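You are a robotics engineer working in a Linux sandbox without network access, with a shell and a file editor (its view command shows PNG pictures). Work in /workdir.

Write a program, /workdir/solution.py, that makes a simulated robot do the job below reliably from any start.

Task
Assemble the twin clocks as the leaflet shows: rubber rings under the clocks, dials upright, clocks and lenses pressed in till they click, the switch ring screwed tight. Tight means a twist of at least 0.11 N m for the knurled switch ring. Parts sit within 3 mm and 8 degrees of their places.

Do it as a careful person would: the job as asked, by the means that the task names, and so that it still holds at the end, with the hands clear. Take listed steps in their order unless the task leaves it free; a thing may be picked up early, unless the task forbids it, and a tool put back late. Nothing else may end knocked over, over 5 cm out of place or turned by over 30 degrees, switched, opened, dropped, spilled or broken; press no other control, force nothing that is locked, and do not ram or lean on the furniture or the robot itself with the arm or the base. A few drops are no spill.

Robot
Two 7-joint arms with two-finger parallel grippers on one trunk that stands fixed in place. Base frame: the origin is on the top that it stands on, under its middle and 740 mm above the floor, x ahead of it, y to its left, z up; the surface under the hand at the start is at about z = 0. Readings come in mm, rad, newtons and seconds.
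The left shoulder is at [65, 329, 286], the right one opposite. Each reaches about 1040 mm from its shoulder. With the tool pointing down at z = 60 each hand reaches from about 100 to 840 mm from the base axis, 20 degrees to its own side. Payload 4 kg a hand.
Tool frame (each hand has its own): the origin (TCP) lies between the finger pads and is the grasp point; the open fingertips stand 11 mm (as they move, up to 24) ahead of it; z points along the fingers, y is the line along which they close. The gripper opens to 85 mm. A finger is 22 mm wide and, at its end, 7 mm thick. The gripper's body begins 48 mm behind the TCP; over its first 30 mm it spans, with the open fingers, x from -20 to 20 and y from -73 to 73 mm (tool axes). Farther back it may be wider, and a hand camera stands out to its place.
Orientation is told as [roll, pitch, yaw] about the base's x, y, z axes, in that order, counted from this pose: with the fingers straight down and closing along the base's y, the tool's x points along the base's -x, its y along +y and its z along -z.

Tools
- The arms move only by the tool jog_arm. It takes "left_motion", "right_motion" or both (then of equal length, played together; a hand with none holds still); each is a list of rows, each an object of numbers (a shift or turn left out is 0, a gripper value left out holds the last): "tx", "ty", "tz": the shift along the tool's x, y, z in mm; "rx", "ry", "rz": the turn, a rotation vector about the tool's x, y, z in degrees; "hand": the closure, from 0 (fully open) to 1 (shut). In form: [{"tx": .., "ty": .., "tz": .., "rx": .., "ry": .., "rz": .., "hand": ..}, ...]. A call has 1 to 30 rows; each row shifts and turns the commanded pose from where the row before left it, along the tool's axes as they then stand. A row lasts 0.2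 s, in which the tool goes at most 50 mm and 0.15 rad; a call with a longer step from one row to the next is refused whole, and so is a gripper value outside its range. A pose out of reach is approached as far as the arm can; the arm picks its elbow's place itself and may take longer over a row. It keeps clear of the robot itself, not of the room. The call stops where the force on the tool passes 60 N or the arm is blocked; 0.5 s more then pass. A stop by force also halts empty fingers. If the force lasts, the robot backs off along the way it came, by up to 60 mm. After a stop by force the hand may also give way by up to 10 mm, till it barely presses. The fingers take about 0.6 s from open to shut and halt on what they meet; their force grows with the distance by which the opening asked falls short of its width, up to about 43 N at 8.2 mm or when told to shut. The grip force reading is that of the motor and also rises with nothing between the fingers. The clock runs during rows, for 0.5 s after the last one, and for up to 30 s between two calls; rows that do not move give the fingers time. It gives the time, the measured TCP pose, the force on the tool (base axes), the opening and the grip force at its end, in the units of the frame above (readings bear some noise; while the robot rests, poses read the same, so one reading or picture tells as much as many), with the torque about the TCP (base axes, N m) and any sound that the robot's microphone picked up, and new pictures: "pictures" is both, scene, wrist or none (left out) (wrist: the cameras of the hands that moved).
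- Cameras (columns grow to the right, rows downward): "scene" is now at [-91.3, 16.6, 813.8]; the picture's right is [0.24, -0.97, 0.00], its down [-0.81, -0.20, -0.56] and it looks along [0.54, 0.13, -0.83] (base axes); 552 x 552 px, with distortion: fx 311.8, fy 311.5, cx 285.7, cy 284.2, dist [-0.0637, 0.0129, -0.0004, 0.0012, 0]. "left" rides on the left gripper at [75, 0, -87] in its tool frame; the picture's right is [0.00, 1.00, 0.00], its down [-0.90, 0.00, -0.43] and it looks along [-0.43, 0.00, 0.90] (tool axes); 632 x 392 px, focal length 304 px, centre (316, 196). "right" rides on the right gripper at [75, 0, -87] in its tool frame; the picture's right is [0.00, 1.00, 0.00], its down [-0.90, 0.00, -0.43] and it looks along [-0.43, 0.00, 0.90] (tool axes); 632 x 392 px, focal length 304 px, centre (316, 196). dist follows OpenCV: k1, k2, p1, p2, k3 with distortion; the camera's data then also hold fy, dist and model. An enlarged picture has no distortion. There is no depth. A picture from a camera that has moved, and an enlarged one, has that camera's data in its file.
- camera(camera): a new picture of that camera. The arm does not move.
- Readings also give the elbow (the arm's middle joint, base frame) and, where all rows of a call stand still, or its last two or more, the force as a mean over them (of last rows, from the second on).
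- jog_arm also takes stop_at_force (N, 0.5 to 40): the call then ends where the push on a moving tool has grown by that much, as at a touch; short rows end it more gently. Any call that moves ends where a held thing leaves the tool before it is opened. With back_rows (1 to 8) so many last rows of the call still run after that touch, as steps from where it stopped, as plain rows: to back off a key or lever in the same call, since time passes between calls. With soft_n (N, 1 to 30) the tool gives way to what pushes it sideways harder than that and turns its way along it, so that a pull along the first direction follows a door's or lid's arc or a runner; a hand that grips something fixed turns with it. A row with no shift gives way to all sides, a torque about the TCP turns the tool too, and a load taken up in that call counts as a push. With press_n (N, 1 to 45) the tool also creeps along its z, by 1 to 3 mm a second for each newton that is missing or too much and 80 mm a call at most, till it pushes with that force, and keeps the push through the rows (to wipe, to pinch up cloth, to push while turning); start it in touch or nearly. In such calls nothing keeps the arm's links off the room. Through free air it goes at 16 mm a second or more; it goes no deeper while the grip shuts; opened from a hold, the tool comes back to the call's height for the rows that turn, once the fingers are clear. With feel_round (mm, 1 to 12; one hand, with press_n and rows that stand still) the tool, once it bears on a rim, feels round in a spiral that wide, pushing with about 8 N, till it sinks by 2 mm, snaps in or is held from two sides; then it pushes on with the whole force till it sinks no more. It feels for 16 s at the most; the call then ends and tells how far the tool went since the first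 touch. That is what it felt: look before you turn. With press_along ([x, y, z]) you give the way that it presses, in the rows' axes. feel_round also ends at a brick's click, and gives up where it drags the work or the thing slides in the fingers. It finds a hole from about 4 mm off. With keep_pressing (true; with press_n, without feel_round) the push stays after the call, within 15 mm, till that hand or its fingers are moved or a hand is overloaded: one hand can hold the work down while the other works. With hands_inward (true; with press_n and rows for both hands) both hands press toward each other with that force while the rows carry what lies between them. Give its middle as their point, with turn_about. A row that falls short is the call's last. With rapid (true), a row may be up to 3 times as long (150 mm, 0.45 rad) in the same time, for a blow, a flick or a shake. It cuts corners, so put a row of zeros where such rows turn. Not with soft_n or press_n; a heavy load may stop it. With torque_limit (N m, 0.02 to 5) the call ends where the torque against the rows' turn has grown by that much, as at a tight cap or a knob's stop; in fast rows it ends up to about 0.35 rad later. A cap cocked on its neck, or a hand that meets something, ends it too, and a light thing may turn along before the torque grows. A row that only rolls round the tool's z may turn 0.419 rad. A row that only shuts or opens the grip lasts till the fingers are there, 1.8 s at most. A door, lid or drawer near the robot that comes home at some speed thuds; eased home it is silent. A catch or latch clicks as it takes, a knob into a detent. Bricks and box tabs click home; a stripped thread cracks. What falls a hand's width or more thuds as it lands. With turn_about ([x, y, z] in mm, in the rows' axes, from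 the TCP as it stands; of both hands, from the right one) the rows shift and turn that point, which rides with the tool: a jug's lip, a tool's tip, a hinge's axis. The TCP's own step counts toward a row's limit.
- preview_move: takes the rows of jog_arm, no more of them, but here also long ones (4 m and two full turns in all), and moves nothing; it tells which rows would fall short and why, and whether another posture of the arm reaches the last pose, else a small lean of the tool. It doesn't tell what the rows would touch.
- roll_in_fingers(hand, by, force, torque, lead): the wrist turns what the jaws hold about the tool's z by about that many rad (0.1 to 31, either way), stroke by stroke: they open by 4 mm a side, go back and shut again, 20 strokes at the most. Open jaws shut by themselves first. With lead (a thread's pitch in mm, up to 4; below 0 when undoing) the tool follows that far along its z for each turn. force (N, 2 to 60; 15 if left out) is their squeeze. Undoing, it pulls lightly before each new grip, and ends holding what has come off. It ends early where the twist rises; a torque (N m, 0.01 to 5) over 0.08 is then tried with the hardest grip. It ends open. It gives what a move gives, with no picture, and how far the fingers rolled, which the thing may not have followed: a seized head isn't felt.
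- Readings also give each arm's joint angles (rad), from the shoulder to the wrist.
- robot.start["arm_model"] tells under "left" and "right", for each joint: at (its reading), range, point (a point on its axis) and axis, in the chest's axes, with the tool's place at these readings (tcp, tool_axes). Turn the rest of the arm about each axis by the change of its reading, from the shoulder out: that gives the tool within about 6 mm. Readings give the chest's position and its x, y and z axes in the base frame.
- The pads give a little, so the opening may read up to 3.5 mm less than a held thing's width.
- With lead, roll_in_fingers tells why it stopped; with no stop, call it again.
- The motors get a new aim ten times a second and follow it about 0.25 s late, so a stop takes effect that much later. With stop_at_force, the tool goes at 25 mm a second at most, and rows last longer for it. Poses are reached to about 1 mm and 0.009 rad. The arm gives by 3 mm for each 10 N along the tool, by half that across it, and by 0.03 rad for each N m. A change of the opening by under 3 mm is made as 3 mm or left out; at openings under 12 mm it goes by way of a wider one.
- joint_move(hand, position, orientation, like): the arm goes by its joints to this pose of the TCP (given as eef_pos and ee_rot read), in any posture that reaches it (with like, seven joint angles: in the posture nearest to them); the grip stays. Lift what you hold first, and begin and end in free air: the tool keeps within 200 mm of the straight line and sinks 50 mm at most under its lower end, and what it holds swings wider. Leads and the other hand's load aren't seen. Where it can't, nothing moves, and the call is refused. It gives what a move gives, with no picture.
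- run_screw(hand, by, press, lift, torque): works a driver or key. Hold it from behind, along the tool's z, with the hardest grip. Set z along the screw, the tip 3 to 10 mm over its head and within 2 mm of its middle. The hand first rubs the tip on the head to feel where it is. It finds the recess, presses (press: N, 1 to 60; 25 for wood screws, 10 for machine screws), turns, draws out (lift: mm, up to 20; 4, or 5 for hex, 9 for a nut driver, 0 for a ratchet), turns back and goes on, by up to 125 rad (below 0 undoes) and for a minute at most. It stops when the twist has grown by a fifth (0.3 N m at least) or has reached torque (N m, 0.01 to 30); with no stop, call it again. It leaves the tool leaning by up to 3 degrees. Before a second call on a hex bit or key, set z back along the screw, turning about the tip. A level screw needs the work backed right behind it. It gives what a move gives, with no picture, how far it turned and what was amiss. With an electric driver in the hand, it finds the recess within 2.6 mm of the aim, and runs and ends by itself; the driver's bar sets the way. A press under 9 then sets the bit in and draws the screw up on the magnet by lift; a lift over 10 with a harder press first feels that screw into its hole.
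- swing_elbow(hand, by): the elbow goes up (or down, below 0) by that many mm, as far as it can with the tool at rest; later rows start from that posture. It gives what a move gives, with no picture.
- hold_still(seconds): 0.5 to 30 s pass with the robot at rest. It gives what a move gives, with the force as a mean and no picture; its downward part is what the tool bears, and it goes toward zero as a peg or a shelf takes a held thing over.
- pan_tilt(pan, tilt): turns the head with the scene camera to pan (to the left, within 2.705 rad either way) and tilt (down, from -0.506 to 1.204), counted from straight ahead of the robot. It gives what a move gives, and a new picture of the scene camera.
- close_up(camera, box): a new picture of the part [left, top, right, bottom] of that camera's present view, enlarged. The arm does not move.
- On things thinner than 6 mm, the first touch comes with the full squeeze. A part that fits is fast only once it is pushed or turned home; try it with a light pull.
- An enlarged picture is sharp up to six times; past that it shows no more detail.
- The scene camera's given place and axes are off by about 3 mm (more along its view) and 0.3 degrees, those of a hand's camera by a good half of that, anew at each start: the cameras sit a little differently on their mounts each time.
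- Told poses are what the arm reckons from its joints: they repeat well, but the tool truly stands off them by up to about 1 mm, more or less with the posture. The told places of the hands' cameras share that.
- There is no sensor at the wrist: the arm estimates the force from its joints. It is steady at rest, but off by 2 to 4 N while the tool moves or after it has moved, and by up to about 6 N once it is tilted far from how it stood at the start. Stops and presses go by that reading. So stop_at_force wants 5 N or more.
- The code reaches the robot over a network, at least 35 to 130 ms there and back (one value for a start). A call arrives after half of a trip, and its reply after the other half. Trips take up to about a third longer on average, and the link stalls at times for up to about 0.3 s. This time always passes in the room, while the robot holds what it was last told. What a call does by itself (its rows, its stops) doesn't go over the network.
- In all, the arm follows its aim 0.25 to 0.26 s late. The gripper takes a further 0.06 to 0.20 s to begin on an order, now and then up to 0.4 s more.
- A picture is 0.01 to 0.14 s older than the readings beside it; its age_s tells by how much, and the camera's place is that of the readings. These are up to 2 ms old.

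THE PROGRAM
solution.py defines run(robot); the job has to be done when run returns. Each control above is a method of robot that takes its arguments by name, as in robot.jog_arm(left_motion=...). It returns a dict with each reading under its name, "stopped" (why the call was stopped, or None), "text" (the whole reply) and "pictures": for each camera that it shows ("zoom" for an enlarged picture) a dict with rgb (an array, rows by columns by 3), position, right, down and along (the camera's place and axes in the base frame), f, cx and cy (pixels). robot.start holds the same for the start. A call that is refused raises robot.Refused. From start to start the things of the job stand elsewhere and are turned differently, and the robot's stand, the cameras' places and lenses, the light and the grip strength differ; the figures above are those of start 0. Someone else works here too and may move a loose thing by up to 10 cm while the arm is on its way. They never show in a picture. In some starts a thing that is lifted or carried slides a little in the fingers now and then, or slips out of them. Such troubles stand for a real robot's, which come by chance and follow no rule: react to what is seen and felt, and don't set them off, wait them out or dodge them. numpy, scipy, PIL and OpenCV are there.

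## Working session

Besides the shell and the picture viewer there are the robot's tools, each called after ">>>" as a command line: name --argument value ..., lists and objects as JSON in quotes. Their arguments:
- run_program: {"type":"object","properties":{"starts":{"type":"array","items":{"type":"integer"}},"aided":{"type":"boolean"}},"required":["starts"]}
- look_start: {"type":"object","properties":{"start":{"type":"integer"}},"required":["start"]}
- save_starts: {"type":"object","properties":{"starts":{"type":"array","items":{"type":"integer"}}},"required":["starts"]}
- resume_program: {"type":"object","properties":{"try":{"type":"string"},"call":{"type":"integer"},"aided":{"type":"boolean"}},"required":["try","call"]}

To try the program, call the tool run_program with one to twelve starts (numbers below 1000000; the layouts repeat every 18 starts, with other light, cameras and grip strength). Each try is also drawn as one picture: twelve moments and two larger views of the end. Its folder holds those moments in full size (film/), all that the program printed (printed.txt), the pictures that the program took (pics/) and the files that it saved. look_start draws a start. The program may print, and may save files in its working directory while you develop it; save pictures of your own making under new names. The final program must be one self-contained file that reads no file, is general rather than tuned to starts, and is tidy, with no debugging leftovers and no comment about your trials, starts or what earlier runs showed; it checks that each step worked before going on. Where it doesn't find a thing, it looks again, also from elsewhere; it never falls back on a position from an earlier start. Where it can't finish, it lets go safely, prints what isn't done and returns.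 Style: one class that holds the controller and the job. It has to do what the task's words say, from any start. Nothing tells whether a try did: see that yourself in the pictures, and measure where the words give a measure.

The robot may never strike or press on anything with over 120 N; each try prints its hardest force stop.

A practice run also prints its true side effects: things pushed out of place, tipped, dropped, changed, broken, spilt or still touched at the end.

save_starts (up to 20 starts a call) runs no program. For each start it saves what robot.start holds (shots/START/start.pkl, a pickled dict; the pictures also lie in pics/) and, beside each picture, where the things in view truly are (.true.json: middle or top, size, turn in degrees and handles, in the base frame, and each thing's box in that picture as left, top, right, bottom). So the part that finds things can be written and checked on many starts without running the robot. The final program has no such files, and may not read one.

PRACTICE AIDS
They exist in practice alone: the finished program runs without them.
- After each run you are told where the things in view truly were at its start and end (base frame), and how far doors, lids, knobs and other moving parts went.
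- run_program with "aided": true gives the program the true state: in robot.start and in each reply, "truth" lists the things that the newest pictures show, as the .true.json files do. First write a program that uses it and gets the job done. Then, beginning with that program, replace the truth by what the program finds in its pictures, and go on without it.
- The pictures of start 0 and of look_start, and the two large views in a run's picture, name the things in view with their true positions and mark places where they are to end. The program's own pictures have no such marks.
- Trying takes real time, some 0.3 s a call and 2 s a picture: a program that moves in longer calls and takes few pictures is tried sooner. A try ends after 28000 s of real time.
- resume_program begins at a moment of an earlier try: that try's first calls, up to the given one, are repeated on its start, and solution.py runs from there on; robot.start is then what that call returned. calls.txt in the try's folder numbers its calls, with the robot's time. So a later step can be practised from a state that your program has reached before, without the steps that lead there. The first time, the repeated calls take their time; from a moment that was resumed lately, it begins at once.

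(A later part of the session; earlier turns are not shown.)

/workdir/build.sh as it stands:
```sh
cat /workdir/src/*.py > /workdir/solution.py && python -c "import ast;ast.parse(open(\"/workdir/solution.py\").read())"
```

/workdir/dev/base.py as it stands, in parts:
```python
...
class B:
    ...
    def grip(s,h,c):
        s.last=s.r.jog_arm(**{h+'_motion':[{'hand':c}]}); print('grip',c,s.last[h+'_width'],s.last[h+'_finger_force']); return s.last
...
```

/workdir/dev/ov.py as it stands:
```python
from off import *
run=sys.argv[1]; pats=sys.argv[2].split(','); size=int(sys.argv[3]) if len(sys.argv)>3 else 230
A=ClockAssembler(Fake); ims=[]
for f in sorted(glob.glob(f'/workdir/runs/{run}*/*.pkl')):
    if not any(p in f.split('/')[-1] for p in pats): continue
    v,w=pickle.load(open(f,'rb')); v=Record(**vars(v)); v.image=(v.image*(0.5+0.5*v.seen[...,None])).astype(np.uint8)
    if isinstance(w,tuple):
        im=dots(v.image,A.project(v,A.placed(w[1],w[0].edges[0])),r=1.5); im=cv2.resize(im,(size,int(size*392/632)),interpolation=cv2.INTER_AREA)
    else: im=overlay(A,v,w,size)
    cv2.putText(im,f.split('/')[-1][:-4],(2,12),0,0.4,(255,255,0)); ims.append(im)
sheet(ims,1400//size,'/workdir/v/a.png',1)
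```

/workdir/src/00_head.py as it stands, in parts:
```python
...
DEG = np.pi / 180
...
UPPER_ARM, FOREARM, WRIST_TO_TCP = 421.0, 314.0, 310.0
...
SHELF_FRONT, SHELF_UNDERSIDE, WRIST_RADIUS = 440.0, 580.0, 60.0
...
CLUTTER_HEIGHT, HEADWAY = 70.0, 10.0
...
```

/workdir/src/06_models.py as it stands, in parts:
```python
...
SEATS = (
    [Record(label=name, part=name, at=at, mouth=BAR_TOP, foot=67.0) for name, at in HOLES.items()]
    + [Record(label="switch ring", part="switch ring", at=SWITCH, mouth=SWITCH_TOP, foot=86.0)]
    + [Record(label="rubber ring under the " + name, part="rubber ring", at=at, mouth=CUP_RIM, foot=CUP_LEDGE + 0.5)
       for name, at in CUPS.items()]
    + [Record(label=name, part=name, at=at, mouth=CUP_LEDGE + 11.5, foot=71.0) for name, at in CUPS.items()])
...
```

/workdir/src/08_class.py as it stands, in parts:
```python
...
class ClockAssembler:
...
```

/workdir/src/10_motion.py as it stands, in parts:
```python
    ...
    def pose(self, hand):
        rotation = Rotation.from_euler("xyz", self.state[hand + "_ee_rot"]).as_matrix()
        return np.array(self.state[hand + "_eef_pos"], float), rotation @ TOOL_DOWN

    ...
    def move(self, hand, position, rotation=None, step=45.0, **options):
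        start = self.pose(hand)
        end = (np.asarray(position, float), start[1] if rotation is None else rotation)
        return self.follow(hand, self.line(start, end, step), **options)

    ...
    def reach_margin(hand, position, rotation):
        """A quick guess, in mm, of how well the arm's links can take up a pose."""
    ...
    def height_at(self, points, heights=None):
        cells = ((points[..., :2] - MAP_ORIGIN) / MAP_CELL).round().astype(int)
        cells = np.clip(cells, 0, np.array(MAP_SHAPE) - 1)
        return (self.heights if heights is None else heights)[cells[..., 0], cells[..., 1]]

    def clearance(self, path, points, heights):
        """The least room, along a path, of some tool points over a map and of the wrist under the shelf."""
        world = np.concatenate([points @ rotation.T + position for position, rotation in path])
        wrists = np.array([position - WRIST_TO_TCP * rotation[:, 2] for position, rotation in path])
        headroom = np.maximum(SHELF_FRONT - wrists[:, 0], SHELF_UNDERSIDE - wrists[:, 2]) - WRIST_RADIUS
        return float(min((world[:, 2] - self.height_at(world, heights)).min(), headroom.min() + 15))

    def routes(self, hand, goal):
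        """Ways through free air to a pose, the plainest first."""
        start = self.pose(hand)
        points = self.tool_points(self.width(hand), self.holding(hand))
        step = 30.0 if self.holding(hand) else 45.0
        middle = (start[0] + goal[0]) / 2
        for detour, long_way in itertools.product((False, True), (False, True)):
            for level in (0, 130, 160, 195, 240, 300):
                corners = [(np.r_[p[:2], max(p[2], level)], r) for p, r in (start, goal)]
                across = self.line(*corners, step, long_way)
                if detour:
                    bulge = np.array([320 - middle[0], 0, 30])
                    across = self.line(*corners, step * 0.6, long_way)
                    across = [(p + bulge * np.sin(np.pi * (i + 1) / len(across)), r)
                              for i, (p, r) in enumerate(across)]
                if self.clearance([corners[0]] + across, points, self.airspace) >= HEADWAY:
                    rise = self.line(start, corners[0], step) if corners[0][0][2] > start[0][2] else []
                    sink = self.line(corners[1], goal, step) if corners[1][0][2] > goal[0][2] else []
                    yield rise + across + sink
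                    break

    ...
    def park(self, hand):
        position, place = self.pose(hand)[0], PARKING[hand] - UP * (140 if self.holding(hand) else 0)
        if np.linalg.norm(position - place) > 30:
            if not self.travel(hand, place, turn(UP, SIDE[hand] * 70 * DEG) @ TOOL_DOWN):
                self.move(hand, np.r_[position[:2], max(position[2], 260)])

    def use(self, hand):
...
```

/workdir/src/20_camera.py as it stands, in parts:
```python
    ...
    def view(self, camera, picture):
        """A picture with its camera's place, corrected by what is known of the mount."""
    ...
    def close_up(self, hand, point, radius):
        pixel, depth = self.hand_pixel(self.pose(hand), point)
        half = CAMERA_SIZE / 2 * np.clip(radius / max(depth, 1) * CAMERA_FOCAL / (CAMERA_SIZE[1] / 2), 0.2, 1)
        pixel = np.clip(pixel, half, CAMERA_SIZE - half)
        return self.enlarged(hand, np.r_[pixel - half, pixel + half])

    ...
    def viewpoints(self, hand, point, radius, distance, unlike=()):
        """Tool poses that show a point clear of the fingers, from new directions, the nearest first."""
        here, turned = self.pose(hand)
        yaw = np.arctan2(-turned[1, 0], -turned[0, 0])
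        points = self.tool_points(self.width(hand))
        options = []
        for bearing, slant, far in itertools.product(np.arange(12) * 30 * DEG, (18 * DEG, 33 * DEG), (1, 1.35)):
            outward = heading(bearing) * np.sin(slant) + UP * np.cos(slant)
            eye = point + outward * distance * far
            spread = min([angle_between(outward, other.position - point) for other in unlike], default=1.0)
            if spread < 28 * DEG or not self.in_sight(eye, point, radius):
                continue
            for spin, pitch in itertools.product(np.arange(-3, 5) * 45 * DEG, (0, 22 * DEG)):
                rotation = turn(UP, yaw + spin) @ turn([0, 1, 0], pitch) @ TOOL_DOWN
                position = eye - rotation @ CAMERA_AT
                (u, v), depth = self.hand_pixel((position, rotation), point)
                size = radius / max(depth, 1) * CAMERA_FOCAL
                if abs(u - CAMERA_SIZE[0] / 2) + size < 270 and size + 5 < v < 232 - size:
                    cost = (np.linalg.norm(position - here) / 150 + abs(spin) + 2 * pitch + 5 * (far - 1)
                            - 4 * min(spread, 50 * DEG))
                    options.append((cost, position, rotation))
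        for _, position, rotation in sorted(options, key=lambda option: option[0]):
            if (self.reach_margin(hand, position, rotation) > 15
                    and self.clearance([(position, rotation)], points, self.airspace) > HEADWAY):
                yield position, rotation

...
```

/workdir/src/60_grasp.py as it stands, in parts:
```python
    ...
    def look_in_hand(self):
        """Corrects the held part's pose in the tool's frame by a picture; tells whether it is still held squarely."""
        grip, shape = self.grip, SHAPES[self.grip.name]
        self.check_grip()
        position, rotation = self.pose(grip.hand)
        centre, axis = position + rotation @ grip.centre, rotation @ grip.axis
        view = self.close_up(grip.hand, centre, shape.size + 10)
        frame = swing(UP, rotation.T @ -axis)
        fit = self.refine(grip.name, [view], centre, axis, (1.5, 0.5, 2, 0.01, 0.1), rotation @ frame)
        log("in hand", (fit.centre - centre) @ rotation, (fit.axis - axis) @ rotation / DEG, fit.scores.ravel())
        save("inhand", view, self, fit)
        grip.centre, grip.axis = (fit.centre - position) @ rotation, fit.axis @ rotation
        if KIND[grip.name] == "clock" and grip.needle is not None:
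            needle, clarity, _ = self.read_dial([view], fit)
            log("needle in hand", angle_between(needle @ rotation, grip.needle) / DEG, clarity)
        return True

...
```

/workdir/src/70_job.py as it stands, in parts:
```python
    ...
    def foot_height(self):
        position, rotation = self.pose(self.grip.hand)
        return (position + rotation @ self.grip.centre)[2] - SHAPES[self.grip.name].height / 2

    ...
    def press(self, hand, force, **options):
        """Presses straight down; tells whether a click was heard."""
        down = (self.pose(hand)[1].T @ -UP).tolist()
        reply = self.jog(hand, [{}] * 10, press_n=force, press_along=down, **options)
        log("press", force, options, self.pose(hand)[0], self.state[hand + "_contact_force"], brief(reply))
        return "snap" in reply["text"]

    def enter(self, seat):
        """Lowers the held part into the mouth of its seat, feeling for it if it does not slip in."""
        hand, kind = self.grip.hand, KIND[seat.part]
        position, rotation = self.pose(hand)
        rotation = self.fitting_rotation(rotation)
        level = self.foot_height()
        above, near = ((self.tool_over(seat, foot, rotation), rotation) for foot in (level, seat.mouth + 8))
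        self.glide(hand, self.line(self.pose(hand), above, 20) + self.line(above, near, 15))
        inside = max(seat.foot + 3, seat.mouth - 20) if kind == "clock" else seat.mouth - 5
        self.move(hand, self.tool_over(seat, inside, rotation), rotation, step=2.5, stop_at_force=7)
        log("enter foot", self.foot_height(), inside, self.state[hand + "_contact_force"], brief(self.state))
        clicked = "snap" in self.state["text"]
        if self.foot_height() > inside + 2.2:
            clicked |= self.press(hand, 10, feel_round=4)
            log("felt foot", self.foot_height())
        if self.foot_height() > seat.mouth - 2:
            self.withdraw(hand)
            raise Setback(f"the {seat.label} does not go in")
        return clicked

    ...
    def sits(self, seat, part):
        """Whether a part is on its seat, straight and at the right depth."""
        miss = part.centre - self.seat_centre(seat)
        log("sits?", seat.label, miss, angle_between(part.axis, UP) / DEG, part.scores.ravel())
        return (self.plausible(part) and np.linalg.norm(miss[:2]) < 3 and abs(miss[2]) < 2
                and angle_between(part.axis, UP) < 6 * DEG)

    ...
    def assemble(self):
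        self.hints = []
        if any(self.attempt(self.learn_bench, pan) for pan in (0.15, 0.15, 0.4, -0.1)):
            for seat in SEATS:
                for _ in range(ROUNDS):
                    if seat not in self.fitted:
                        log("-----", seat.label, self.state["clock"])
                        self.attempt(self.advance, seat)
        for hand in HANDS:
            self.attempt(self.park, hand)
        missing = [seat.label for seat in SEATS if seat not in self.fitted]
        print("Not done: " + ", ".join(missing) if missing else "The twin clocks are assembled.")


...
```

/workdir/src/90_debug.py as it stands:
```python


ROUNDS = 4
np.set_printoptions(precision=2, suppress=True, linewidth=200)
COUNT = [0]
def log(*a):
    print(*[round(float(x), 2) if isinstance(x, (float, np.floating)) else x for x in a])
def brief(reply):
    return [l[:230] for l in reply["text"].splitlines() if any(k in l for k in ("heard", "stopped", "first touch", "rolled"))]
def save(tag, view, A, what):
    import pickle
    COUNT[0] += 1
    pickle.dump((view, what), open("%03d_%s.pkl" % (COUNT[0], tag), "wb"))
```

View /workdir/v/a.png

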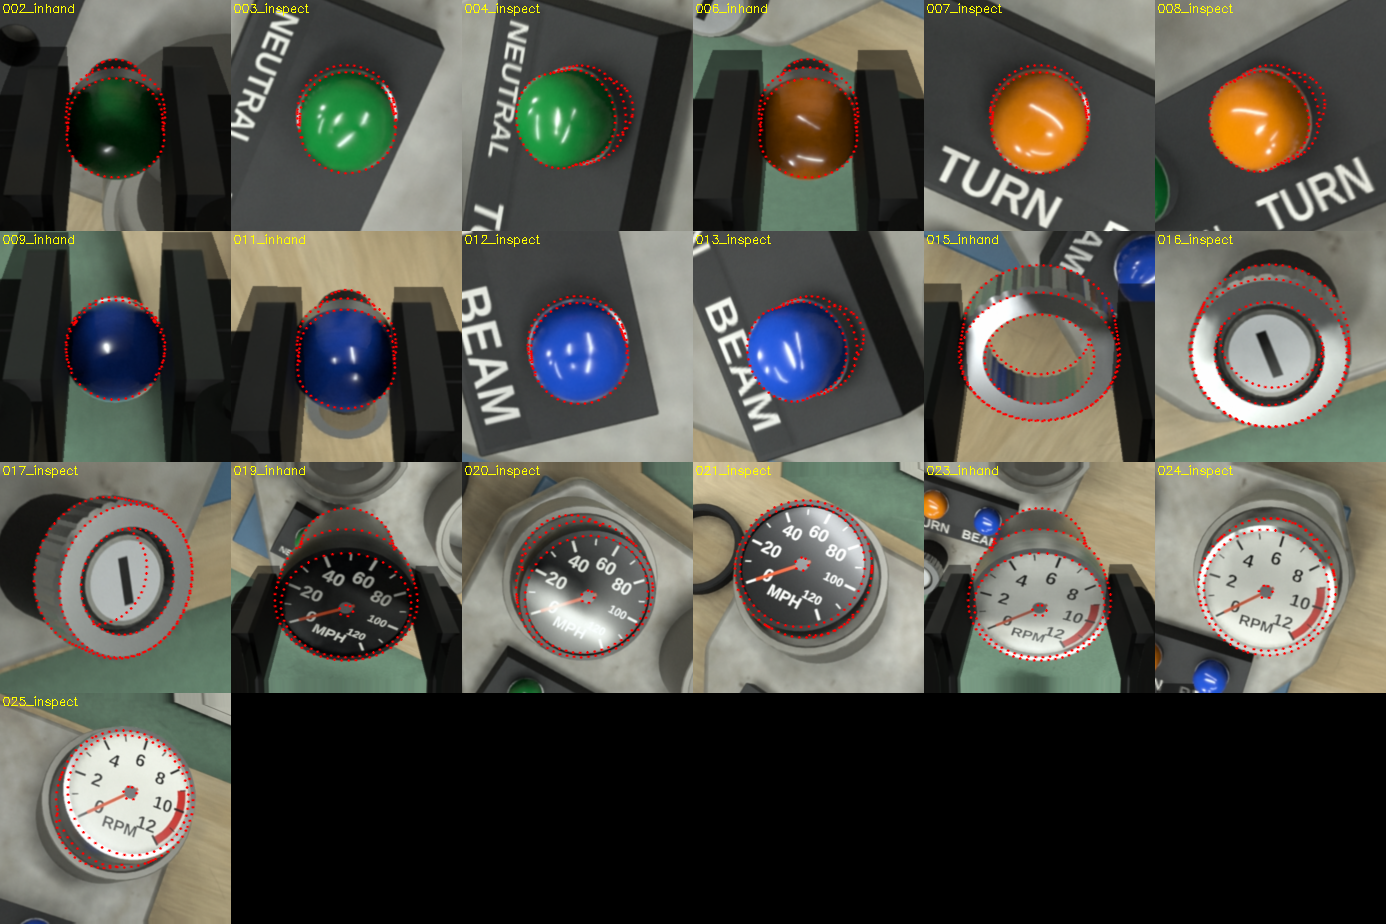

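```bash
cd /workdir && python - <<'EOF'
p='/workdir/src/10_motion.py'; s=open(p).read()
a=s.index("    def clearance"); b=s.index("    def routes")
s=s[:a]+'''    def clearance(self, path, points, heights):
        """The least room, along a path, of some tool points over a map."""
        world = np.concatenate([points @ rotation.T + position for position, rotation in path])
        return float((world[:, 2] - self.height_at(world, heights)).min())

    @staticmethod
    def headroom(path):
        """The least room, along a path, between the wrist and the shelf over the bench."""
        wrists = np.array([position - WRIST_TO_TCP * rotation[:, 2] for position, rotation in path])
        return float(np.maximum(SHELF_FRONT - wrists[:, 0], SHELF_UNDERSIDE - wrists[:, 2]).min() - WRIST_RADIUS)

'''+s[b:]
s=s.replace("""                if self.clearance([corners[0]] + across, points, self.airspace) >= HEADWAY:
""","""                if (self.clearance([corners[0]] + across, points, self.airspace) >= HEADWAY
                        and self.headroom([corners[0]] + across) >= min(self.headroom([start]), 0) - 4):
""")
s=s.replace("""                self.move(hand, np.r_[position[:2], max(position[2], 260)])
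""","""                self.move(hand, [min(position[0], 340), position[1], max(position[2], 200)])
""")
open(p,'w').write(s)
p='/workdir/src/20_camera.py'; s=open(p).read()
s=s.replace("if (self.reach_margin(hand, position, rotation) > 15\n","if (self.reach_margin(hand, position, rotation) > 15 and self.headroom([(position, rotation)]) > 0\n")
open(p,'w').write(s)
p='/workdir/src/70_job.py'; s=open(p).read()
s=s.replace("""                    if seat not in self.fitted:
""","""                    beneath = [other for other in SEATS[:SEATS.index(seat)] if other.at == seat.at]
                    if seat not in self.fitted and all(other in self.fitted for other in beneath):
""")
s=s.replace("""log("press", force, options, self.pose(hand)[0], self""","""log("press", force, options, self.pose(hand)[0], np.array(self.state[hand + "_ee_rot"]) / DEG, self""")
s=s.replace("""log("enter foot", self.foot_height(), inside,""","""log("enter foot", self.foot_height(), inside, np.array(self.state[hand + "_ee_rot"]) / DEG,""")
s=s.replace("abs(miss[2]) < 2\n","abs(miss[2]) < 2.8\n")
open(p,'w').write(s)
p='/workdir/src/60_grasp.py'; s=open(p).read()
s=s.replace("""        save("inhand", view, self, fit)
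""","""        save("inhand", view, self, fit)
        truly(self, grip.name, centre, rotation)
""")
open(p,'w').write(s)
EOF
cat >> src/90_debug.py <<'EOF'
NAMES = {'green lamp lens': 'green lens', 'orange lamp lens': 'orange lens', 'blue lamp lens': 'blue lens', 'rubber mounting ring': 'rubber ring',
         'knurled switch ring': 'switch ring', 'black speedometer': 'black clock', 'white rev counter': 'white clock'}
def _enlarged(self, camera, box):
    reply = self.robot.close_up(camera=camera, box=[int(round(edge)) for edge in box])
    self.truth = reply.get("truth") or []
    return self.view(camera, reply["pictures"]["zoom"])
ClockAssembler.enlarged = _enlarged
def truly(A, name, centre, rotation):
    for t in A.truth:
        if NAMES.get(t["name"]) == name and np.linalg.norm(t["centre"] - centre) < 40:
            log("   TRUE", (t["centre"] - centre) @ rotation, "tilt", t["tilt"], "yaw", t["yaw"])
EOF
sh build.sh
```

```text
(no output)
```

>>> run_program --starts '[3,12]' --aided true

```text
start 3: the program ran to its end; ended at 558 s after 523 calls; force stops 0; side effects: none; picture: runs/018_start3/film.png
truly, at the start (base frame, mm): clock housing middle [319.0, 150.0, 59.0], turned -90.0 degrees; rubber mounting ring middle [361.0, 385.0, 24.0], turned -90.0 degrees; rubber mounting ring middle [361.0, 293.0, 24.0], turned -90.0 degrees; green lamp lens middle [222.0, 316.0, 30.0], turned -88.0 degrees; orange lamp lens middle [295.0, 329.0, 30.0], turned 93.0 degrees; blue lamp lens middle [214.0, 387.0, 30.0], turned 89.0 degrees; black speedometer middle [394.0, -95.0, 42.0], turned -53.0 degrees; white rev counter middle [413.0, 6.0, 42.0], turned 3.0 degrees; knurled switch ring middle [266.0, -30.0, 23.0], turned -90.0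 degrees; clock parts board middle [321.0, 150.0, 13.0], turned -90.0 degrees; water tub middle [516.0, 650.0, 28.0], turned -90.0 degrees; clocks leaflet middle [574.0, 182.0, 133.0], turned -90.0 degrees
truly, at the end (base frame, mm): clock housing middle [319.0, 151.0, 59.0], turned -90.0 degrees; rubber mounting ring middle [369.0, 200.0, 100.0], turned -90.0 degrees; rubber mounting ring middle [369.0, 101.0, 100.0], turned -89.0 degrees; green lamp lens middle [303.0, 187.0, 79.0], turned -87.0 degrees; orange lamp lens middle [303.0, 151.0, 79.0], turned 94.0 degrees; blue lamp lens middle [303.0, 115.0, 79.0], turned 121.0 degrees; black speedometer middle [369.0, 200.0, 95.0], turned -94.0 degrees; white rev counter middle [369.0, 100.0, 95.0], turned -91.0 degrees; knurled switch ring middle [252.0, 151.0, 91.0], turned -89.0 degrees; yellow duster middle [359.0, -393.0, 22.0], its own corners [[418.0, -370.0, 5.0], [465.0, -434.0, 17.0], [309.0, -335.0, 43.0], [354.0, -303.0, 1.0]], 20% lying open; water tub middle [516.0, 650.0, 28.0], turned -90.0 degrees
rvey [ 0.87  0.01 -0.  ] 0.76
examine black clock [312.53 -76.    53.  ] -> [305.87 -79.65  42.  ] [0. 0. 1.] [0.8  0.49 0.69 0.55]
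dial 165.7 0.49 black clock
grasps True 30 ['r0.4', 'r0.4', 'r0.4', 'r0.4']
grasp right [ 0.    0.   31.59] [ 0.  0. -1.] tool z [-0. -0. -1.] x [-0.34  0.94 -0.  ] 73 0.36
confirm [-0.03 -0.22 -0.  ] [0.72 0.5 ]
down [ 0.46 -0.03  0.11] None [0.2, 1.0, 1.6]
closed 55.7 31.1 [0.4, 0.7, 1.2]
in hand [-0.46 -0.2   0.4 ] [-0.61 -0.03  0.01] [0.59 0.44]
   TRUE [ 0.49 -0.14  0.  ] tilt 0 yaw -58.0
needle in hand 3.82 1.05
set down at [275.46  -4.77  18.  ] tool z [ 0.   -0.02 -1.  ] axis [-0.  0.  1.]
landed [-0.07 -0.11 -0.29] None [1.0, -0.5, 1.3]
----- black clock 479.4
survey [ 0.89 -0.01 -0.  ] 0.74
examine black clock [278.07  -8.27  53.  ] -> [274.91  -3.74  42.  ] [ 0. -0.  1.] [0.73 0.45 0.74 0.55]
dial 161.57 0.65 black clock
grasps True 30 ['r0.4', 'r0.4', 'r0.4', 'r0.4']
grasp right [ 0.    0.   31.59] [ 0.  0. -1.] tool z [-0.  0. -1.] x [0.43 0.9  0.  ] 73 0.36
confirm [ 0.12 -0.14 -0.  ] [0.68 0.51]
down [-0.53  0.19 -0.59] None [-2.0, -1.1, -0.2]
closed 55.9 31.6 [0.1, -2.7, 3.9]
sight seat [ 1.03 -0.04  0.14] 0.66
in hand [-0.46 -0.15  0.27] [-0.53  0.01  0.  ] [0.62 0.56]
   TRUE [ 0.4   0.63 -0.4 ] tilt 0 yaw -94.0
needle in hand 8.67 0.64
enter foot 84.95 85.5 [  -0.29   -0.69 -141.69] [0.4, -1.3, -2.0] []
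press 28 {} [369.8 201.1 125.7] [  -0.11   -0.23 -141.41] [-2.8, -9.6, 24.6] ['heard: snap']
pressed foot 69.24 71.0
dial error -5.29 0.88
sits? black clock [ 1.65 -0.07 -0.34] 4.02 [0.76 0.57 0.73 0.52]
----- white clock 515.3
survey [ 0.19  0.   -0.01] 0.66
examine white clock [420.29   5.51  53.  ] -> [417.19   8.71  42.  ] [0. 0. 1.] [0.71 0.51 0.59 0.36]
dial -128.25 0.54 white clock
grasps True 30 ['r0.4', 'r0.4', 'r0.4', 'r0.4']
grasp right [ 0.    0.   31.59] [ 0.  0. -1.] tool z [-0. -0. -1.] x [ 0.46  0.89 -0.  ] 73 0.36
confirm [-0.09  0.33  0.  ] [0.6  0.51]
down [ 0.5  -1.04  0.41] None [-0.5, -0.5, -0.1]
closed 55.9 31.5 [-0.5, -0.4, -0.6]
sight seat [-0.34  0.21 -0.21] 0.68
in hand [-0.52  0.18 -0.11] [ 0.16 -0.01 -0.  ] [0.58 0.53]
   TRUE [ 0.31  0.35 -0.3 ] tilt 0 yaw -91.0
needle in hand 1.41 0.89
enter foot 86.02 85.5 [  0.52   0.11 145.3 ] [-0.7, -0.3, -1.7] []
press 28 {} [368.6 100.8 127. ] [  0.23  -0.11 145.3 ] [-5.2, -6.5, 26.7] ['heard: snap']
pressed foot 71.12 71.0
dial error -1.92 0.41
sits? white clock [ 0.44 -0.06  0.39] 1.6 [0.73 0.52 0.78 0.53]
The twin clocks are assembled.

start 12: the program ran to its end; ended at 732 s after 542 calls; force stops 0; side effects: none; picture: runs/018_start12/film.png
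truly, at the start (base frame, mm): clock housing middle [269.0, 50.0, 59.0], turned -90.0 degrees; rubber mounting ring middle [311.0, 285.0, 24.0], turned -90.0 degrees; rubber mounting ring middle [357.0, 198.0, 24.0], turned -106.0 degrees; green lamp lens middle [253.0, 232.0, 30.0], turned -126.0 degrees; orange lamp lens middle [41.0, 271.0, 9.0], turned -124.0 degrees; blue lamp lens middle [131.0, 284.0, 12.0], turned 42.0 degrees; black speedometer middle [271.0, -198.0, 42.0], turned -69.0 degrees; white rev counter middle [316.0, -95.0, 42.0], turned -115.0 degrees; knurled switch ring middle [216.0, -130.0, 23.0], turned -90.0 degrees; clocks leaflet middle [546.0, 42.0, 133.0], turned -85.0 degrees; clock parts board middle [271.0, 50.0, 13.0], turned -90.0 degrees
truly, at the end (base frame, mm): clock housing middle [268.0, 49.0, 59.0], turned -89.0 degrees; rubber mounting ring middle [317.0, 99.0, 100.0], turned -90.0 degrees; rubber mounting ring middle [315.0, 213.0, 24.0], turned -116.0 degrees; green lamp lens middle [251.0, 84.0, 79.0], turned -132.0 degrees; orange lamp lens middle [41.0, 271.0, 9.0], turned -124.0 degrees; blue lamp lens middle [252.0, 12.0, 79.0], turned 52.0 degrees; black speedometer middle [317.0, 100.0, 95.0], turned -88.0 degrees; white rev counter middle [341.0, -183.0, 42.0], turned -120.0 degrees; knurled switch ring middle [201.0, 47.0, 91.0], turned -90.0 degrees; yellow duster middle [309.0, -493.0, 22.0], its own corners [[368.0, -470.0, 5.0], [415.0, -534.0, 17.0], [259.0, -435.0, 43.0], [304.0, -403.0, 1.0]], 20% lying open; water tub middle [466.0, 550.0, 28.0], turned -90.0 degrees
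.   0.39] [0.12 0.17]
   TRUE [-1.36 -1.1  -2.49] tilt 37 yaw -106.0
set down at [330.3  225.13  18.  ] tool z [ 0.36  0.36 -0.86] axis [-0.  0.  1.]
landed [-0.12 -0.32 -0.23] None [-0.9, 0.7, -0.1]
----- rubber ring under the white clock 643.0
survey [-0.11 -0.23  0.  ] 0.84
examine rubber ring [328.48 223.82  23.  ] -> [328.47 223.56  23.5 ] [-0.  0.  1.] [0.88 0.53 0.92 0.51]
grasps True 30 ['r0.5', 'r0.5', 'r0.5', 'r0.5']
grasp right [ 0.   27.   24.72] [ 0.  0. -1.] tool z [ 0. -0. -1.] x [-0.41  0.91 -0.  ] 23.7 0.54
confirm [ 0.12 -0.19 -0.  ] [0.83 0.5 ]
down [-0.51  0.3   0.58] None [-1.5, -0.8, -0.3]
closed 7.2 29.4 [-1.2, -1.4, -0.8]
Setback: the rubber ring has left the fingers
----- rubber ring under the white clock 666.9
Setback: the right arm was stopped on its way: stopped in row 1 (right hand): the held thing left the tool; the commanded pose is now the measured one
----- black clock 667.4
survey [-0.11 -0.2   0.  ] 0.85
examine black clock [ 266.61 -199.01   53.  ] -> [ 270.96 -197.67   42.  ] [-0. -0.  1.] [0.62 0.53 0.61 0.46]
dial 155.22 0.57 black clock
grasps True 30 ['l0.4', 'l0.4', 'l0.4', 'l0.4']
grasp left [ 0.    0.   31.59] [ 0.  0. -1.] tool z [ 0.  0. -1.] x [ 0.41 -0.91  0.  ] 73 0.36
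confirm [-0.35 -0.24 -0.  ] [0.7  0.52]
down [-0.3  -0.38  4.21] stopped in row 2 (left hand): the force on the tool changed by as much as was asked; the commanded pose now lies on the row's line, as far along as the tool got [-1.3, 1.8, 0.9]
Setback: the fingers met something on their way to the black clock
----- black clock 689.8
survey [-0.11 -0.22  0.  ] 0.84
examine black clock [ 268.1  -198.78   53.  ] -> [ 270.93 -197.46   42.  ] [-0. -0.  1.] [0.64 0.54 0.62 0.46]
dial 155.16 0.68 black clock
grasps True 30 ['l0.4', 'l0.4', 'l0.4', 'l0.4']
grasp left [ 0.    0.   31.59] [ 0.  0. -1.] tool z [ 0.  0. -1.] x [ 0.86 -0.51 -0.  ] 73 0.36
confirm [-0.16 -0.19 -0.  ] [0.73 0.52]
down [-0.17 -0.16  0.01] None [-0.1, 0.6, 0.4]
closed 56.0 29.7 [-0.3, 0.3, 1.5]
sight seat [0.08 0.76 0.14] 0.84
in hand [-0.08  0.63  1.12] [-0.03  0.19 -0.  ] [0.61 0.54]
   TRUE [1.23 0.7  0.8 ] tilt 1 yaw -88.0
needle in hand 2.06 0.97
enter foot 85.79 85.5 [  0.17   0.52 130.18] [-0.5, 2.2, -0.7] []
press 28 {} [316.7 100.3 124.6] [  0.     0.57 130.18] [-4.4, 4.1, 24.4] ['heard: snap']
pressed foot 68.08 71.0
dial error 1.41 0.74
sits? black clock [0.36 0.01 0.24] 0.72 [0.73 0.58 0.72 0.57]
Not done: orange lens, rubber ring under the white clock, white clock
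```

```bash
cd /workdir; sed -n '/switch ring 2/,/black clock 4/p' runs/018_start3/printed.txt | cut -c1-190 | grep -v -E "^(survey|grasps)" | head -60; echo ======; cut -c1-190 runs/018_start12/printed.txt | grep -v -E "^(survey|down|confirm)" | head -110
```

```text
----- switch ring 204.5
examine switch ring [267.33 -28.81  25.  ] -> [265.29 -29.71  23.  ] [-0.  0.  1.] [0.47 0.25 0.74 0.36]
grasp right [ 0.    0.   20.41] [ 0.  0. -1.] tool z [ 0. -0. -1.] x [-0.3   0.96 -0.  ] 48 1.0
confirm [ 0.78 -0.12  0.  ] [0.62 0.39]
down [-0.97  0.33 -0.21] None [-0.2, -0.4, 2.7]
closed 31.2 31.2 [0.0, -0.7, 3.2]
sight seat [0.22 0.09 0.01] 0.88
in hand [-0.04 -0.08 -0.55] [-0.09  0.01 -0.  ] [0.48 0.29]
   TRUE [ 0.34  0.13 -0.69] tilt 0 yaw -89.0
enter foot 89.46 90.0 [ -0.4    0.11 -72.71] [-2.0, -0.9, -0.1] []
press 8 {} [251.9 151.2 114.1] [ -0.52   0.17 -72.82] [-2.7, -3.1, 7.7] []
pressed foot 89.36 86.0
roll [251.6 149.6 112.7] ['fingers rolled: 10.001']
roll [252.  150.2 111.8] ['fingers rolled: 8.657', 'stopped: the twist at the wrist rose to the torque asked for']
sits? switch ring [-0.09  0.22  0.29] 0.8 [0.72 0.42 0.65 0.39]
----- rubber ring under the black clock 332.3
examine rubber ring [360.2  385.22  23.  ] -> [360.46 385.15  23.5 ] [ 0. -0.  1.] [0.91 0.41 0.92 0.51]
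grasp left [ 0.   27.   24.72] [ 0.  0. -1.] tool z [-0.  0. -1.] x [ 0.22 -0.98 -0.  ] 23.7 0.71
confirm [-0.23  0.02  0.  ] [0.85 0.48]
down [-0.39  0.09 -0.22] None [-0.6, 1.1, 0.0]
closed 6.7 31.9 [-0.8, 1.1, -0.1]
sight seat [-0.78 -0.2  -0.12] 0.84
in hand [-0.76 -0.31 -0.14] [ 1.64 -0.1   0.02] [0.52 0.35]
   TRUE [ 0.27 -1.6  -1.31] tilt 1 yaw -90.0
enter foot 94.98 95.0 [  0.29   1.78 102.5 ] [-0.2, 0.5, -0.2] []
press 8 {} [394.7 206.5 124.2] [  0.17   1.6  102.5 ] [-1.7, 1.3, 7.7] []
pressed foot 94.22 94.5
sits? rubber ring under the black clock [ 1.31 -0.5   0.13] 1.5 [0.88 0.5  0.84 0.3 ]
----- rubber ring under the white clock 365.3
examine rubber ring [360.21 294.35  23.  ] -> [360.28 293.42  23.5 ] [ 0. -0.  1.] [0.91 0.52 0.92 0.52]
grasp left [ 0.   27.   24.72] [ 0.  0. -1.] tool z [-0.  0. -1.] x [-0.13 -0.99 -0.  ] 23.7 0.76
confirm [-0.03  0.01 -0.  ] [0.87 0.49]
down [-0.71 -0.16 -0.52] None [0.7, 0.2, 0.3]
closed 6.7 32.0 [0.5, -0.4, -0.3]
sight seat [-0.41 -0.01  0.13] 0.87
in hand [ 0.12 -0.13 -0.26] [ 2.48 -0.11  0.06] [0.55 0.34]
   TRUE [ 0.53 -1.42 -0.1 ] tilt 1 yaw -89.0
enter foot 96.47 95.0 [ 0.06  2.86 82.39] [-1.0, 1.9, 3.8] []
press 8 {} [395.3  97.6 124.1] [ 0.17  2.52 82.28] [-1.9, 2.6, 10.0] []
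pressed foot 94.62 94.5
sits? rubber ring under the white clock [ 0.98 -0.7  -0.65] 0.16 [0.89 0.52 0.83 0.45]
----- black clock 398.5
examine black clock [400.84 -97.66  53.  ] -> [393.89 -94.28  42.  ] [-0.  0.  1.] [0.72 0.52 0.65 0.45]
dial 172.95 0.85 black clock
grasp right [ 0.    0.   31.59] [ 0.  0. -1.] tool z [ 0. -0. -1.] x [ 0.4   0.92 -0.  ] 73 0.36
confirm [-0.09 -0.47  0.  ] [0.71 0.52]
down [0.2  0.24 0.11] None [0.5, -1.4, 3.1]
closed 55.7 31.4 [0.7, 0.0, 2.9]
in hand [-0.3  -0.26  0.03] [ 0.13 -0.06 -0.  ] [0.6  0.47]
   TRUE [-0.31 -0.05  0.  ] tilt 0 yaw -53.0
needle in hand 4.46 0.94
set down at [305.67 -79.69  18.  ] tool z [-0.  0. -1.] axis [ 0. -0.  1.]
landed [ 0.02 -0.08  2.47] stopped in row 6 (right hand): the force on the tool changed by as much as was asked; the commanded pose now lies on the row's line, as far along as the tool got [
----- black clock 432.3
======
spot housing [276.   54.5   0. ] 2.11
calibrate left 3 [268.76  51.24  -0.  ] 0.9 [ 1.12  0.06 -1.57  0.7   0.55 -0.03]
calibrate right 3 [268.02  49.52  -0.  ] 0.9 [ 0.03  1.5  -1.01 -0.71 -0.29 -0.08]
head 0.9
----- green lens 40.1
examine green lens [256.71 234.71  33.  ] -> [252.62 231.41  30.  ] [0. 0. 1.] [0.73 0.44 0.63 0.37]
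grasps True 24 ['r0.4', 'r0.4', 'r0.4', 'r0.4']
grasp right [ 0.    0.   23.36] [ 0.  0. -1.] tool z [-0. -0. -1.] x [-0.28  0.96 -0.  ] 34.6 0.36
closed 17.2 29.6 [0.6, 0.3, 1.1]
sight seat [ 0.76 -0.3  -0.07] 0.91
in hand [-0.38 -0.17 -0.64] [0.22 0.01 0.  ] [0.4  0.38]
   TRUE [0.38 0.19 0.3 ] tilt 1 yaw -125.0
enter foot 72.74 72.3 [  0.52   0.4  -74.48] [-0.4, -0.2, 0.8] []
press 25 {} [253.3  84.4 103. ] [  0.52   0.63 -74.48] [-4.5, -6.8, 25.2] ['heard: snap']
pressed foot 67.95 67.0
sits? green lens [0.05 0.87 3.2 ] 0.55 [0.79 0.43 0.7  0.45]
Setback: the green lens is not home
----- green lens 72.0
examine green lens [254.28  87.01  91.  ] -> [253.23  86.29  81.11] [-0.21 -0.33  0.92] [0.54 0.37 0.58 0.47 0.86 0.43]
grasps True 0 []
grasps False 30 ['r6.4', 'r6.5', 'l6.7', 'l6.7']
grasp right [-3.96  0.   25.22] [-0.26  0.   -0.97] tool z [ 0.07  0.11 -0.99] x [0.54 0.83 0.14] 34.6 6.37
closed 17.2 29.9 [0.5, -0.4, -0.7]
in hand [0.07 0.   0.18] [ 0.63 -0.   -0.14] [0.27 0.28]
   TRUE [-0.91 -0.26  1.86] tilt 5 yaw -126.0
set down at [270.22 195.29  18.  ] tool z [-0.21 -0.08 -0.98] axis [0. 0. 1.]
landed [-0.19 -0.26  2.2 ] stopped in row 6 (right hand): the force on the tool changed by as much as was asked; the commanded pose now lies on the row's line, as far along as the tool got [
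----- green lens 131.7
examine green lens [281.08 194.43  33.  ] -> [275.75 193.12  27.31] [0.87 0.37 0.32] [0.37 0.43 0.68 0.34 0.68 0.35]
grasps True 0 []
grasps False 30 ['r1.3', 'l1.6', 'l1.6', 'l1.6']
grasp right [-3.46  0.   23.36] [ 0.87  0.   -0.5 ] tool z [-0.18 -0.08 -0.98] x [ 0.9   0.38 -0.2 ] 34.6 1.35
closed 17.6 30.0 [-1.9, -0.2, 0.0]
in hand [-0.59 -0.01 -0.39] [-0.27  0.   -0.45] [0.52 0.28]
   TRUE [ 0.02 -0.14 -0.11] tilt 71 yaw -95.0
set down at [270.34 240.29  18.  ] tool z [ 0.83  0.23 -0.52] axis [-0. -0.  1.]
landed [-0.07  0.07 -0.77] None [2.0, 0.5, -2.5]
----- green lens 173.7
examine green lens [275.3  242.11  33.  ] -> [270.75 241.42  30.  ] [0. 0. 1.] [0.75 0.42 0.81 0.36]
grasps True 24 ['r0.4', 'r0.4', 'r0.4', 'r0.4']
grasp right [ 0.    0.   23.36] [ 0.  0. -1.] tool z [-0. -0. -1.] x [ 0.94  0.35 -0.  ] 34.6 0.36
closed 16.8 30.2 [-0.3, 1.3, -1.4]
sight seat [-1.6  -0.86  0.33] 0.51
in hand [-0.17 -0.14 -0.5 ] [0.03 0.   0.  ] [0.41 0.38]
   TRUE [ 0.94 -0.82  0.7 ] tilt 1 yaw -133.0
enter foot 78.61 72.3 [   0.23    0.   -159.28] [-1.1, 0.0, 0.7] ["stopped in row 5 (right hand): the force on the tool changed by as much as was asked; the commanded pose now lies on the ro
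press 10 {'feel_round': 4} [250.2  83.9 104.7] [   0.11    0.52 -159.4 ] [-0.4, 0.0, 1.3] ['the right tool went since the first touch: [-1.9, -1.0, -9.6]', 'stopped in row 10 (right hand): i
felt foot 69.1
press 25 {} [250.2  83.5 103.4] [   0.11    0.69 -159.4 ] [-1.5, -6.9, 24.6] ['heard: snap']
pressed foot 67.8 67.0
sits? green lens [-1.11 -0.45  1.83] 0.42 [0.67 0.43 0.69 0.46]
----- orange lens 223.5
examine orange lens [ 44.02 263.74  15.  ] -> [ 41.27 269.7    8.76] [ 0.86 -0.51 -0.05] [0.67 0.4  0.68 0.25 0.46 0.14]
grasps True 0 []
grasps False 0 []
Setback: the orange lens lies where no hand can grasp it
----- orange lens 244.7
examine orange lens [ 44.11 263.69  15.  ] -> [ 41.53 269.13   9.67] [ 0.84 -0.54 -0.03] [0.74 0.36 0.68 0.24 0.7  0.26]
grasps True 0 []
grasps False 1 ['r6.8']
Setback: the orange lens lies where no hand can grasp it
----- orange lens 275.0
examine orange lens [ 44.02 263.73  15.  ] -> [ 41.52 269.33   9.32] [ 0.83 -0.55 -0.03] [0.71 0.4  0.69 0.26 0.67 0.21]
grasps True 0 []
grasps False 1 ['r6.9']
Setback: the orange lens lies where no hand can grasp it
----- orange lens 296.3
examine orange lens [ 44.02 263.73  15.  ] -> [ 41.43 269.06  10.02] [ 0.84 -0.54 -0.05] [0.74 0.34 0.6  0.26 0.64 0.24]
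grasps True 0 []
grasps False 1 ['r6.8']
Setback: the orange lens lies where no hand can grasp it
----- blue lens 321.1
examine blue lens [132.15 286.53  15.  ] -> [130.28 283.26  12.  ] [-0. -0.  1.] [0.7  0.38 0.85 0.49]
grasps True 0 []
grasps False 30 ['r0.3', 'r0.3', 'r0.3', 'r0.3']
grasp right [ 1.04  0.   18.22] [-0.26  0.   -0.97] tool z [-0.2   0.16 -0.97] x [ 0.75 -0.61 -0.26] 34.6 0.31
closed 17.6 29.8 [-1.2, -0.5, 1.3]
in hand [ 0.16 -0.1   0.04] [-0.03  0.01  0.01] [0.49 0.46]
   TRUE [ 1.66 -0.75 -0.13] tilt 0 yaw 42.0
set down at [270.3  225.29  18.  ] tool z [-0.22  0.12 -0.97] axis [0. 0. 1.]
landed [ 0.23 -0.53 -0.08] None [-0.8, -0.1, 2.3]
----- blue lens 361.8
examine blue lens [276.09 227.05  33.  ] -> [271.3 223.6  30. ] [-0. -0.  1.] [0.81 0.48 0.37 0.28]
grasps True 30 ['r0.4', 'r0.4', 'r0.4', 'r0.4']
grasp right [ 0.    0.   23.36] [ 0.  0. -1.] tool z [ 0.  0. -1.] x [-0.23  0.97 -0.  ] 34.6 0.36
closed 17.2 29.7 [-0.3, 0.3, 2.0]
sight seat [-0.34 -0.41  0.74] 0.93
in hand [-0.2  -0.23 -0.32] [-0.15  0.01  0.  ] [0.47 0.42]
   TRUE [0.92 0.47 0.79] tilt 1 yaw 52.0
enter foot 71.82 72.3 [  0.     0.   -76.49] [0.1, -0.4, 0.6] []
press 25 {} [252.   10.7 103.5] [  0.23   0.   -76.6 ] [-2.2, -6.0, 25.1] ['heard: snap']
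pressed foot 67.92 67.0
sits? blue lens [-0.26 -0.08  1.89] 0.41 [0.84 0.47 0.73 0.5 ]
----- switch ring 402.1
examine switch ring [ 215.76 -130.34   25.  ] -> [ 216.11 -128.58   23.  ] [-0.  0.  1.] [0.77 0.45 0.6  0.4 ]
grasps True 30 ['l1.0', 'l1.0', 'l1.0', 'l1.0']
grasp left [ 0.    0.   20.41] [ 0.  0. -1.] tool z [ 0. -0. -1.] x [-0.35 -0.94  0.  ] 48 1.0
closed 31.6 29.8 [-1.2, 0.7, -0.6]
sight seat [0.48 2.03 0.16] 0.87
in hand [-0.24  0.47  0.13] [0.15 0.01 0.  ] [0.43 0.36]
   TRUE [0.44 0.66 0.9 ] tilt 0 yaw -90.0
enter foot 89.37 90.0 [-0.23  0.4  69.79] [-0.4, 0.4, -0.6] []
press 8 {} [200.9  48.4 114.8] [-0.11  0.52 69.9 ] [-0.7, 1.8, 6.9] []
pressed foot 89.27 86.0
roll [200.4  47.6 114.1] ['fingers rolled: 10.001']
roll [200.5  47.9 114.2] ['fingers rolled: 8.395', 'stopped: the twist at the wrist rose to the torque asked for']
sits? switch ring [ 0.19 -1.7   0.69] 1.04 [0.68 0.45 0.7  0.4 ]
----- rubber ring under the black clock 532.7
examine rubber ring [311.51 285.31  23.  ] -> [310.3  284.36  23.5 ] [ 0. -0.  1.] [0.91 0.54 0.94 0.54]
grasps True 30 ['r0.8', 'r0.8', 'r0.8', 'r0.8']
```

```bash
cd /workdir && cut -c1-230 runs/018_start12/printed.txt | grep -v -E "^(survey)" | sed -n '/white clock 5/,/white clock 643/p' | head -40; sed -n '/^----- rubber ring under the black/,/^----- rubber ring under the white/p' runs/018_start12/printed.txt | cut -c1-200 | tail -9; python dev/ov.py 018_start12 inhand,003_insp,004_insp,seat 200
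```

```text
----- rubber ring under the white clock 571.0
examine rubber ring [356.78 197.77  23.  ] -> [356.6  197.71  23.5 ] [0. 0. 1.] [0.89 0.54 0.89 0.53]
grasps True 30 ['r0.5', 'r0.5', 'r0.5', 'r0.5']
grasp right [ 0.   27.   24.72] [ 0.  0. -1.] tool z [-0. -0. -1.] x [ 0.33  0.95 -0.  ] 23.7 0.54
confirm [-0.26 -0.19  0.  ] [0.82 0.52]
down [ 0.09 -0.23 -0.62] None [-1.4, 0.0, 1.7]
closed 6.8 30.0 [-1.3, 0.1, 1.5]
Setback: the right arm was stopped on its way: stopped in row 4 (right hand): the held thing left the tool; the commanded pose is now the measured one
----- rubber ring under the white clock 595.0
examine rubber ring [376.02 160.26  33.  ] -> [384.12 162.16  22.4 ] [ 0.61 -0.    0.79] [0.81 0.53 0.74 0.55 0.78 0.51]
grasps True 0 []
grasps False 30 ['l1.0', 'l1.0', 'l1.1', 'l1.1']
grasp right [-6.5  27.   23.82] [ 0.5   0.   -0.87] tool z [-0.25  0.35 -0.9 ] x [0.79 0.61 0.02] 23.7 1.13
confirm [ 0.1  -0.16 -0.17] [0.81 0.53 0.73 0.55 0.79 0.51 0.6  0.47]
down [-0.3   0.43 -0.32] None [-1.3, -1.6, 1.1]
closed 5.2 27.5 [-1.0, -1.5, 0.0]
in hand [-0.2  -0.02 -0.09] [0.66 0.   0.39] [0.12 0.17]
   TRUE [-1.36 -1.1  -2.49] tilt 37 yaw -106.0
set down at [330.3  225.13  18.  ] tool z [ 0.36  0.36 -0.86] axis [-0.  0.  1.]
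landed [-0.12 -0.32 -0.23] None [-0.9, 0.7, -0.1]
----- rubber ring under the white clock 643.0
closed 6.8 29.5 [-1.0, -0.1, 1.5]
sight seat [-0.72 -1.74 -0.06] 0.86
in hand [-0.9   0.45  0.95] [2.62 0.08 0.06] [0.53 0.33]
   TRUE [0.8  0.71 0.2 ] tilt 1 yaw -90.0
enter foot 95.36 95.0 [ -0.4    2.69 159.91] [0.3, -0.7, -0.8] []
press 8 {} [306.5  75.1 124. ] [ -0.52   2.52 159.91] [-0.9, -2.6, 8.0] []
pressed foot 93.52 94.5
sits? rubber ring under the black clock [0.36 0.15 0.45] 0.61 [0.9  0.55 0.82 0.5 ]
----- rubber ring under the white clock 571.0
```

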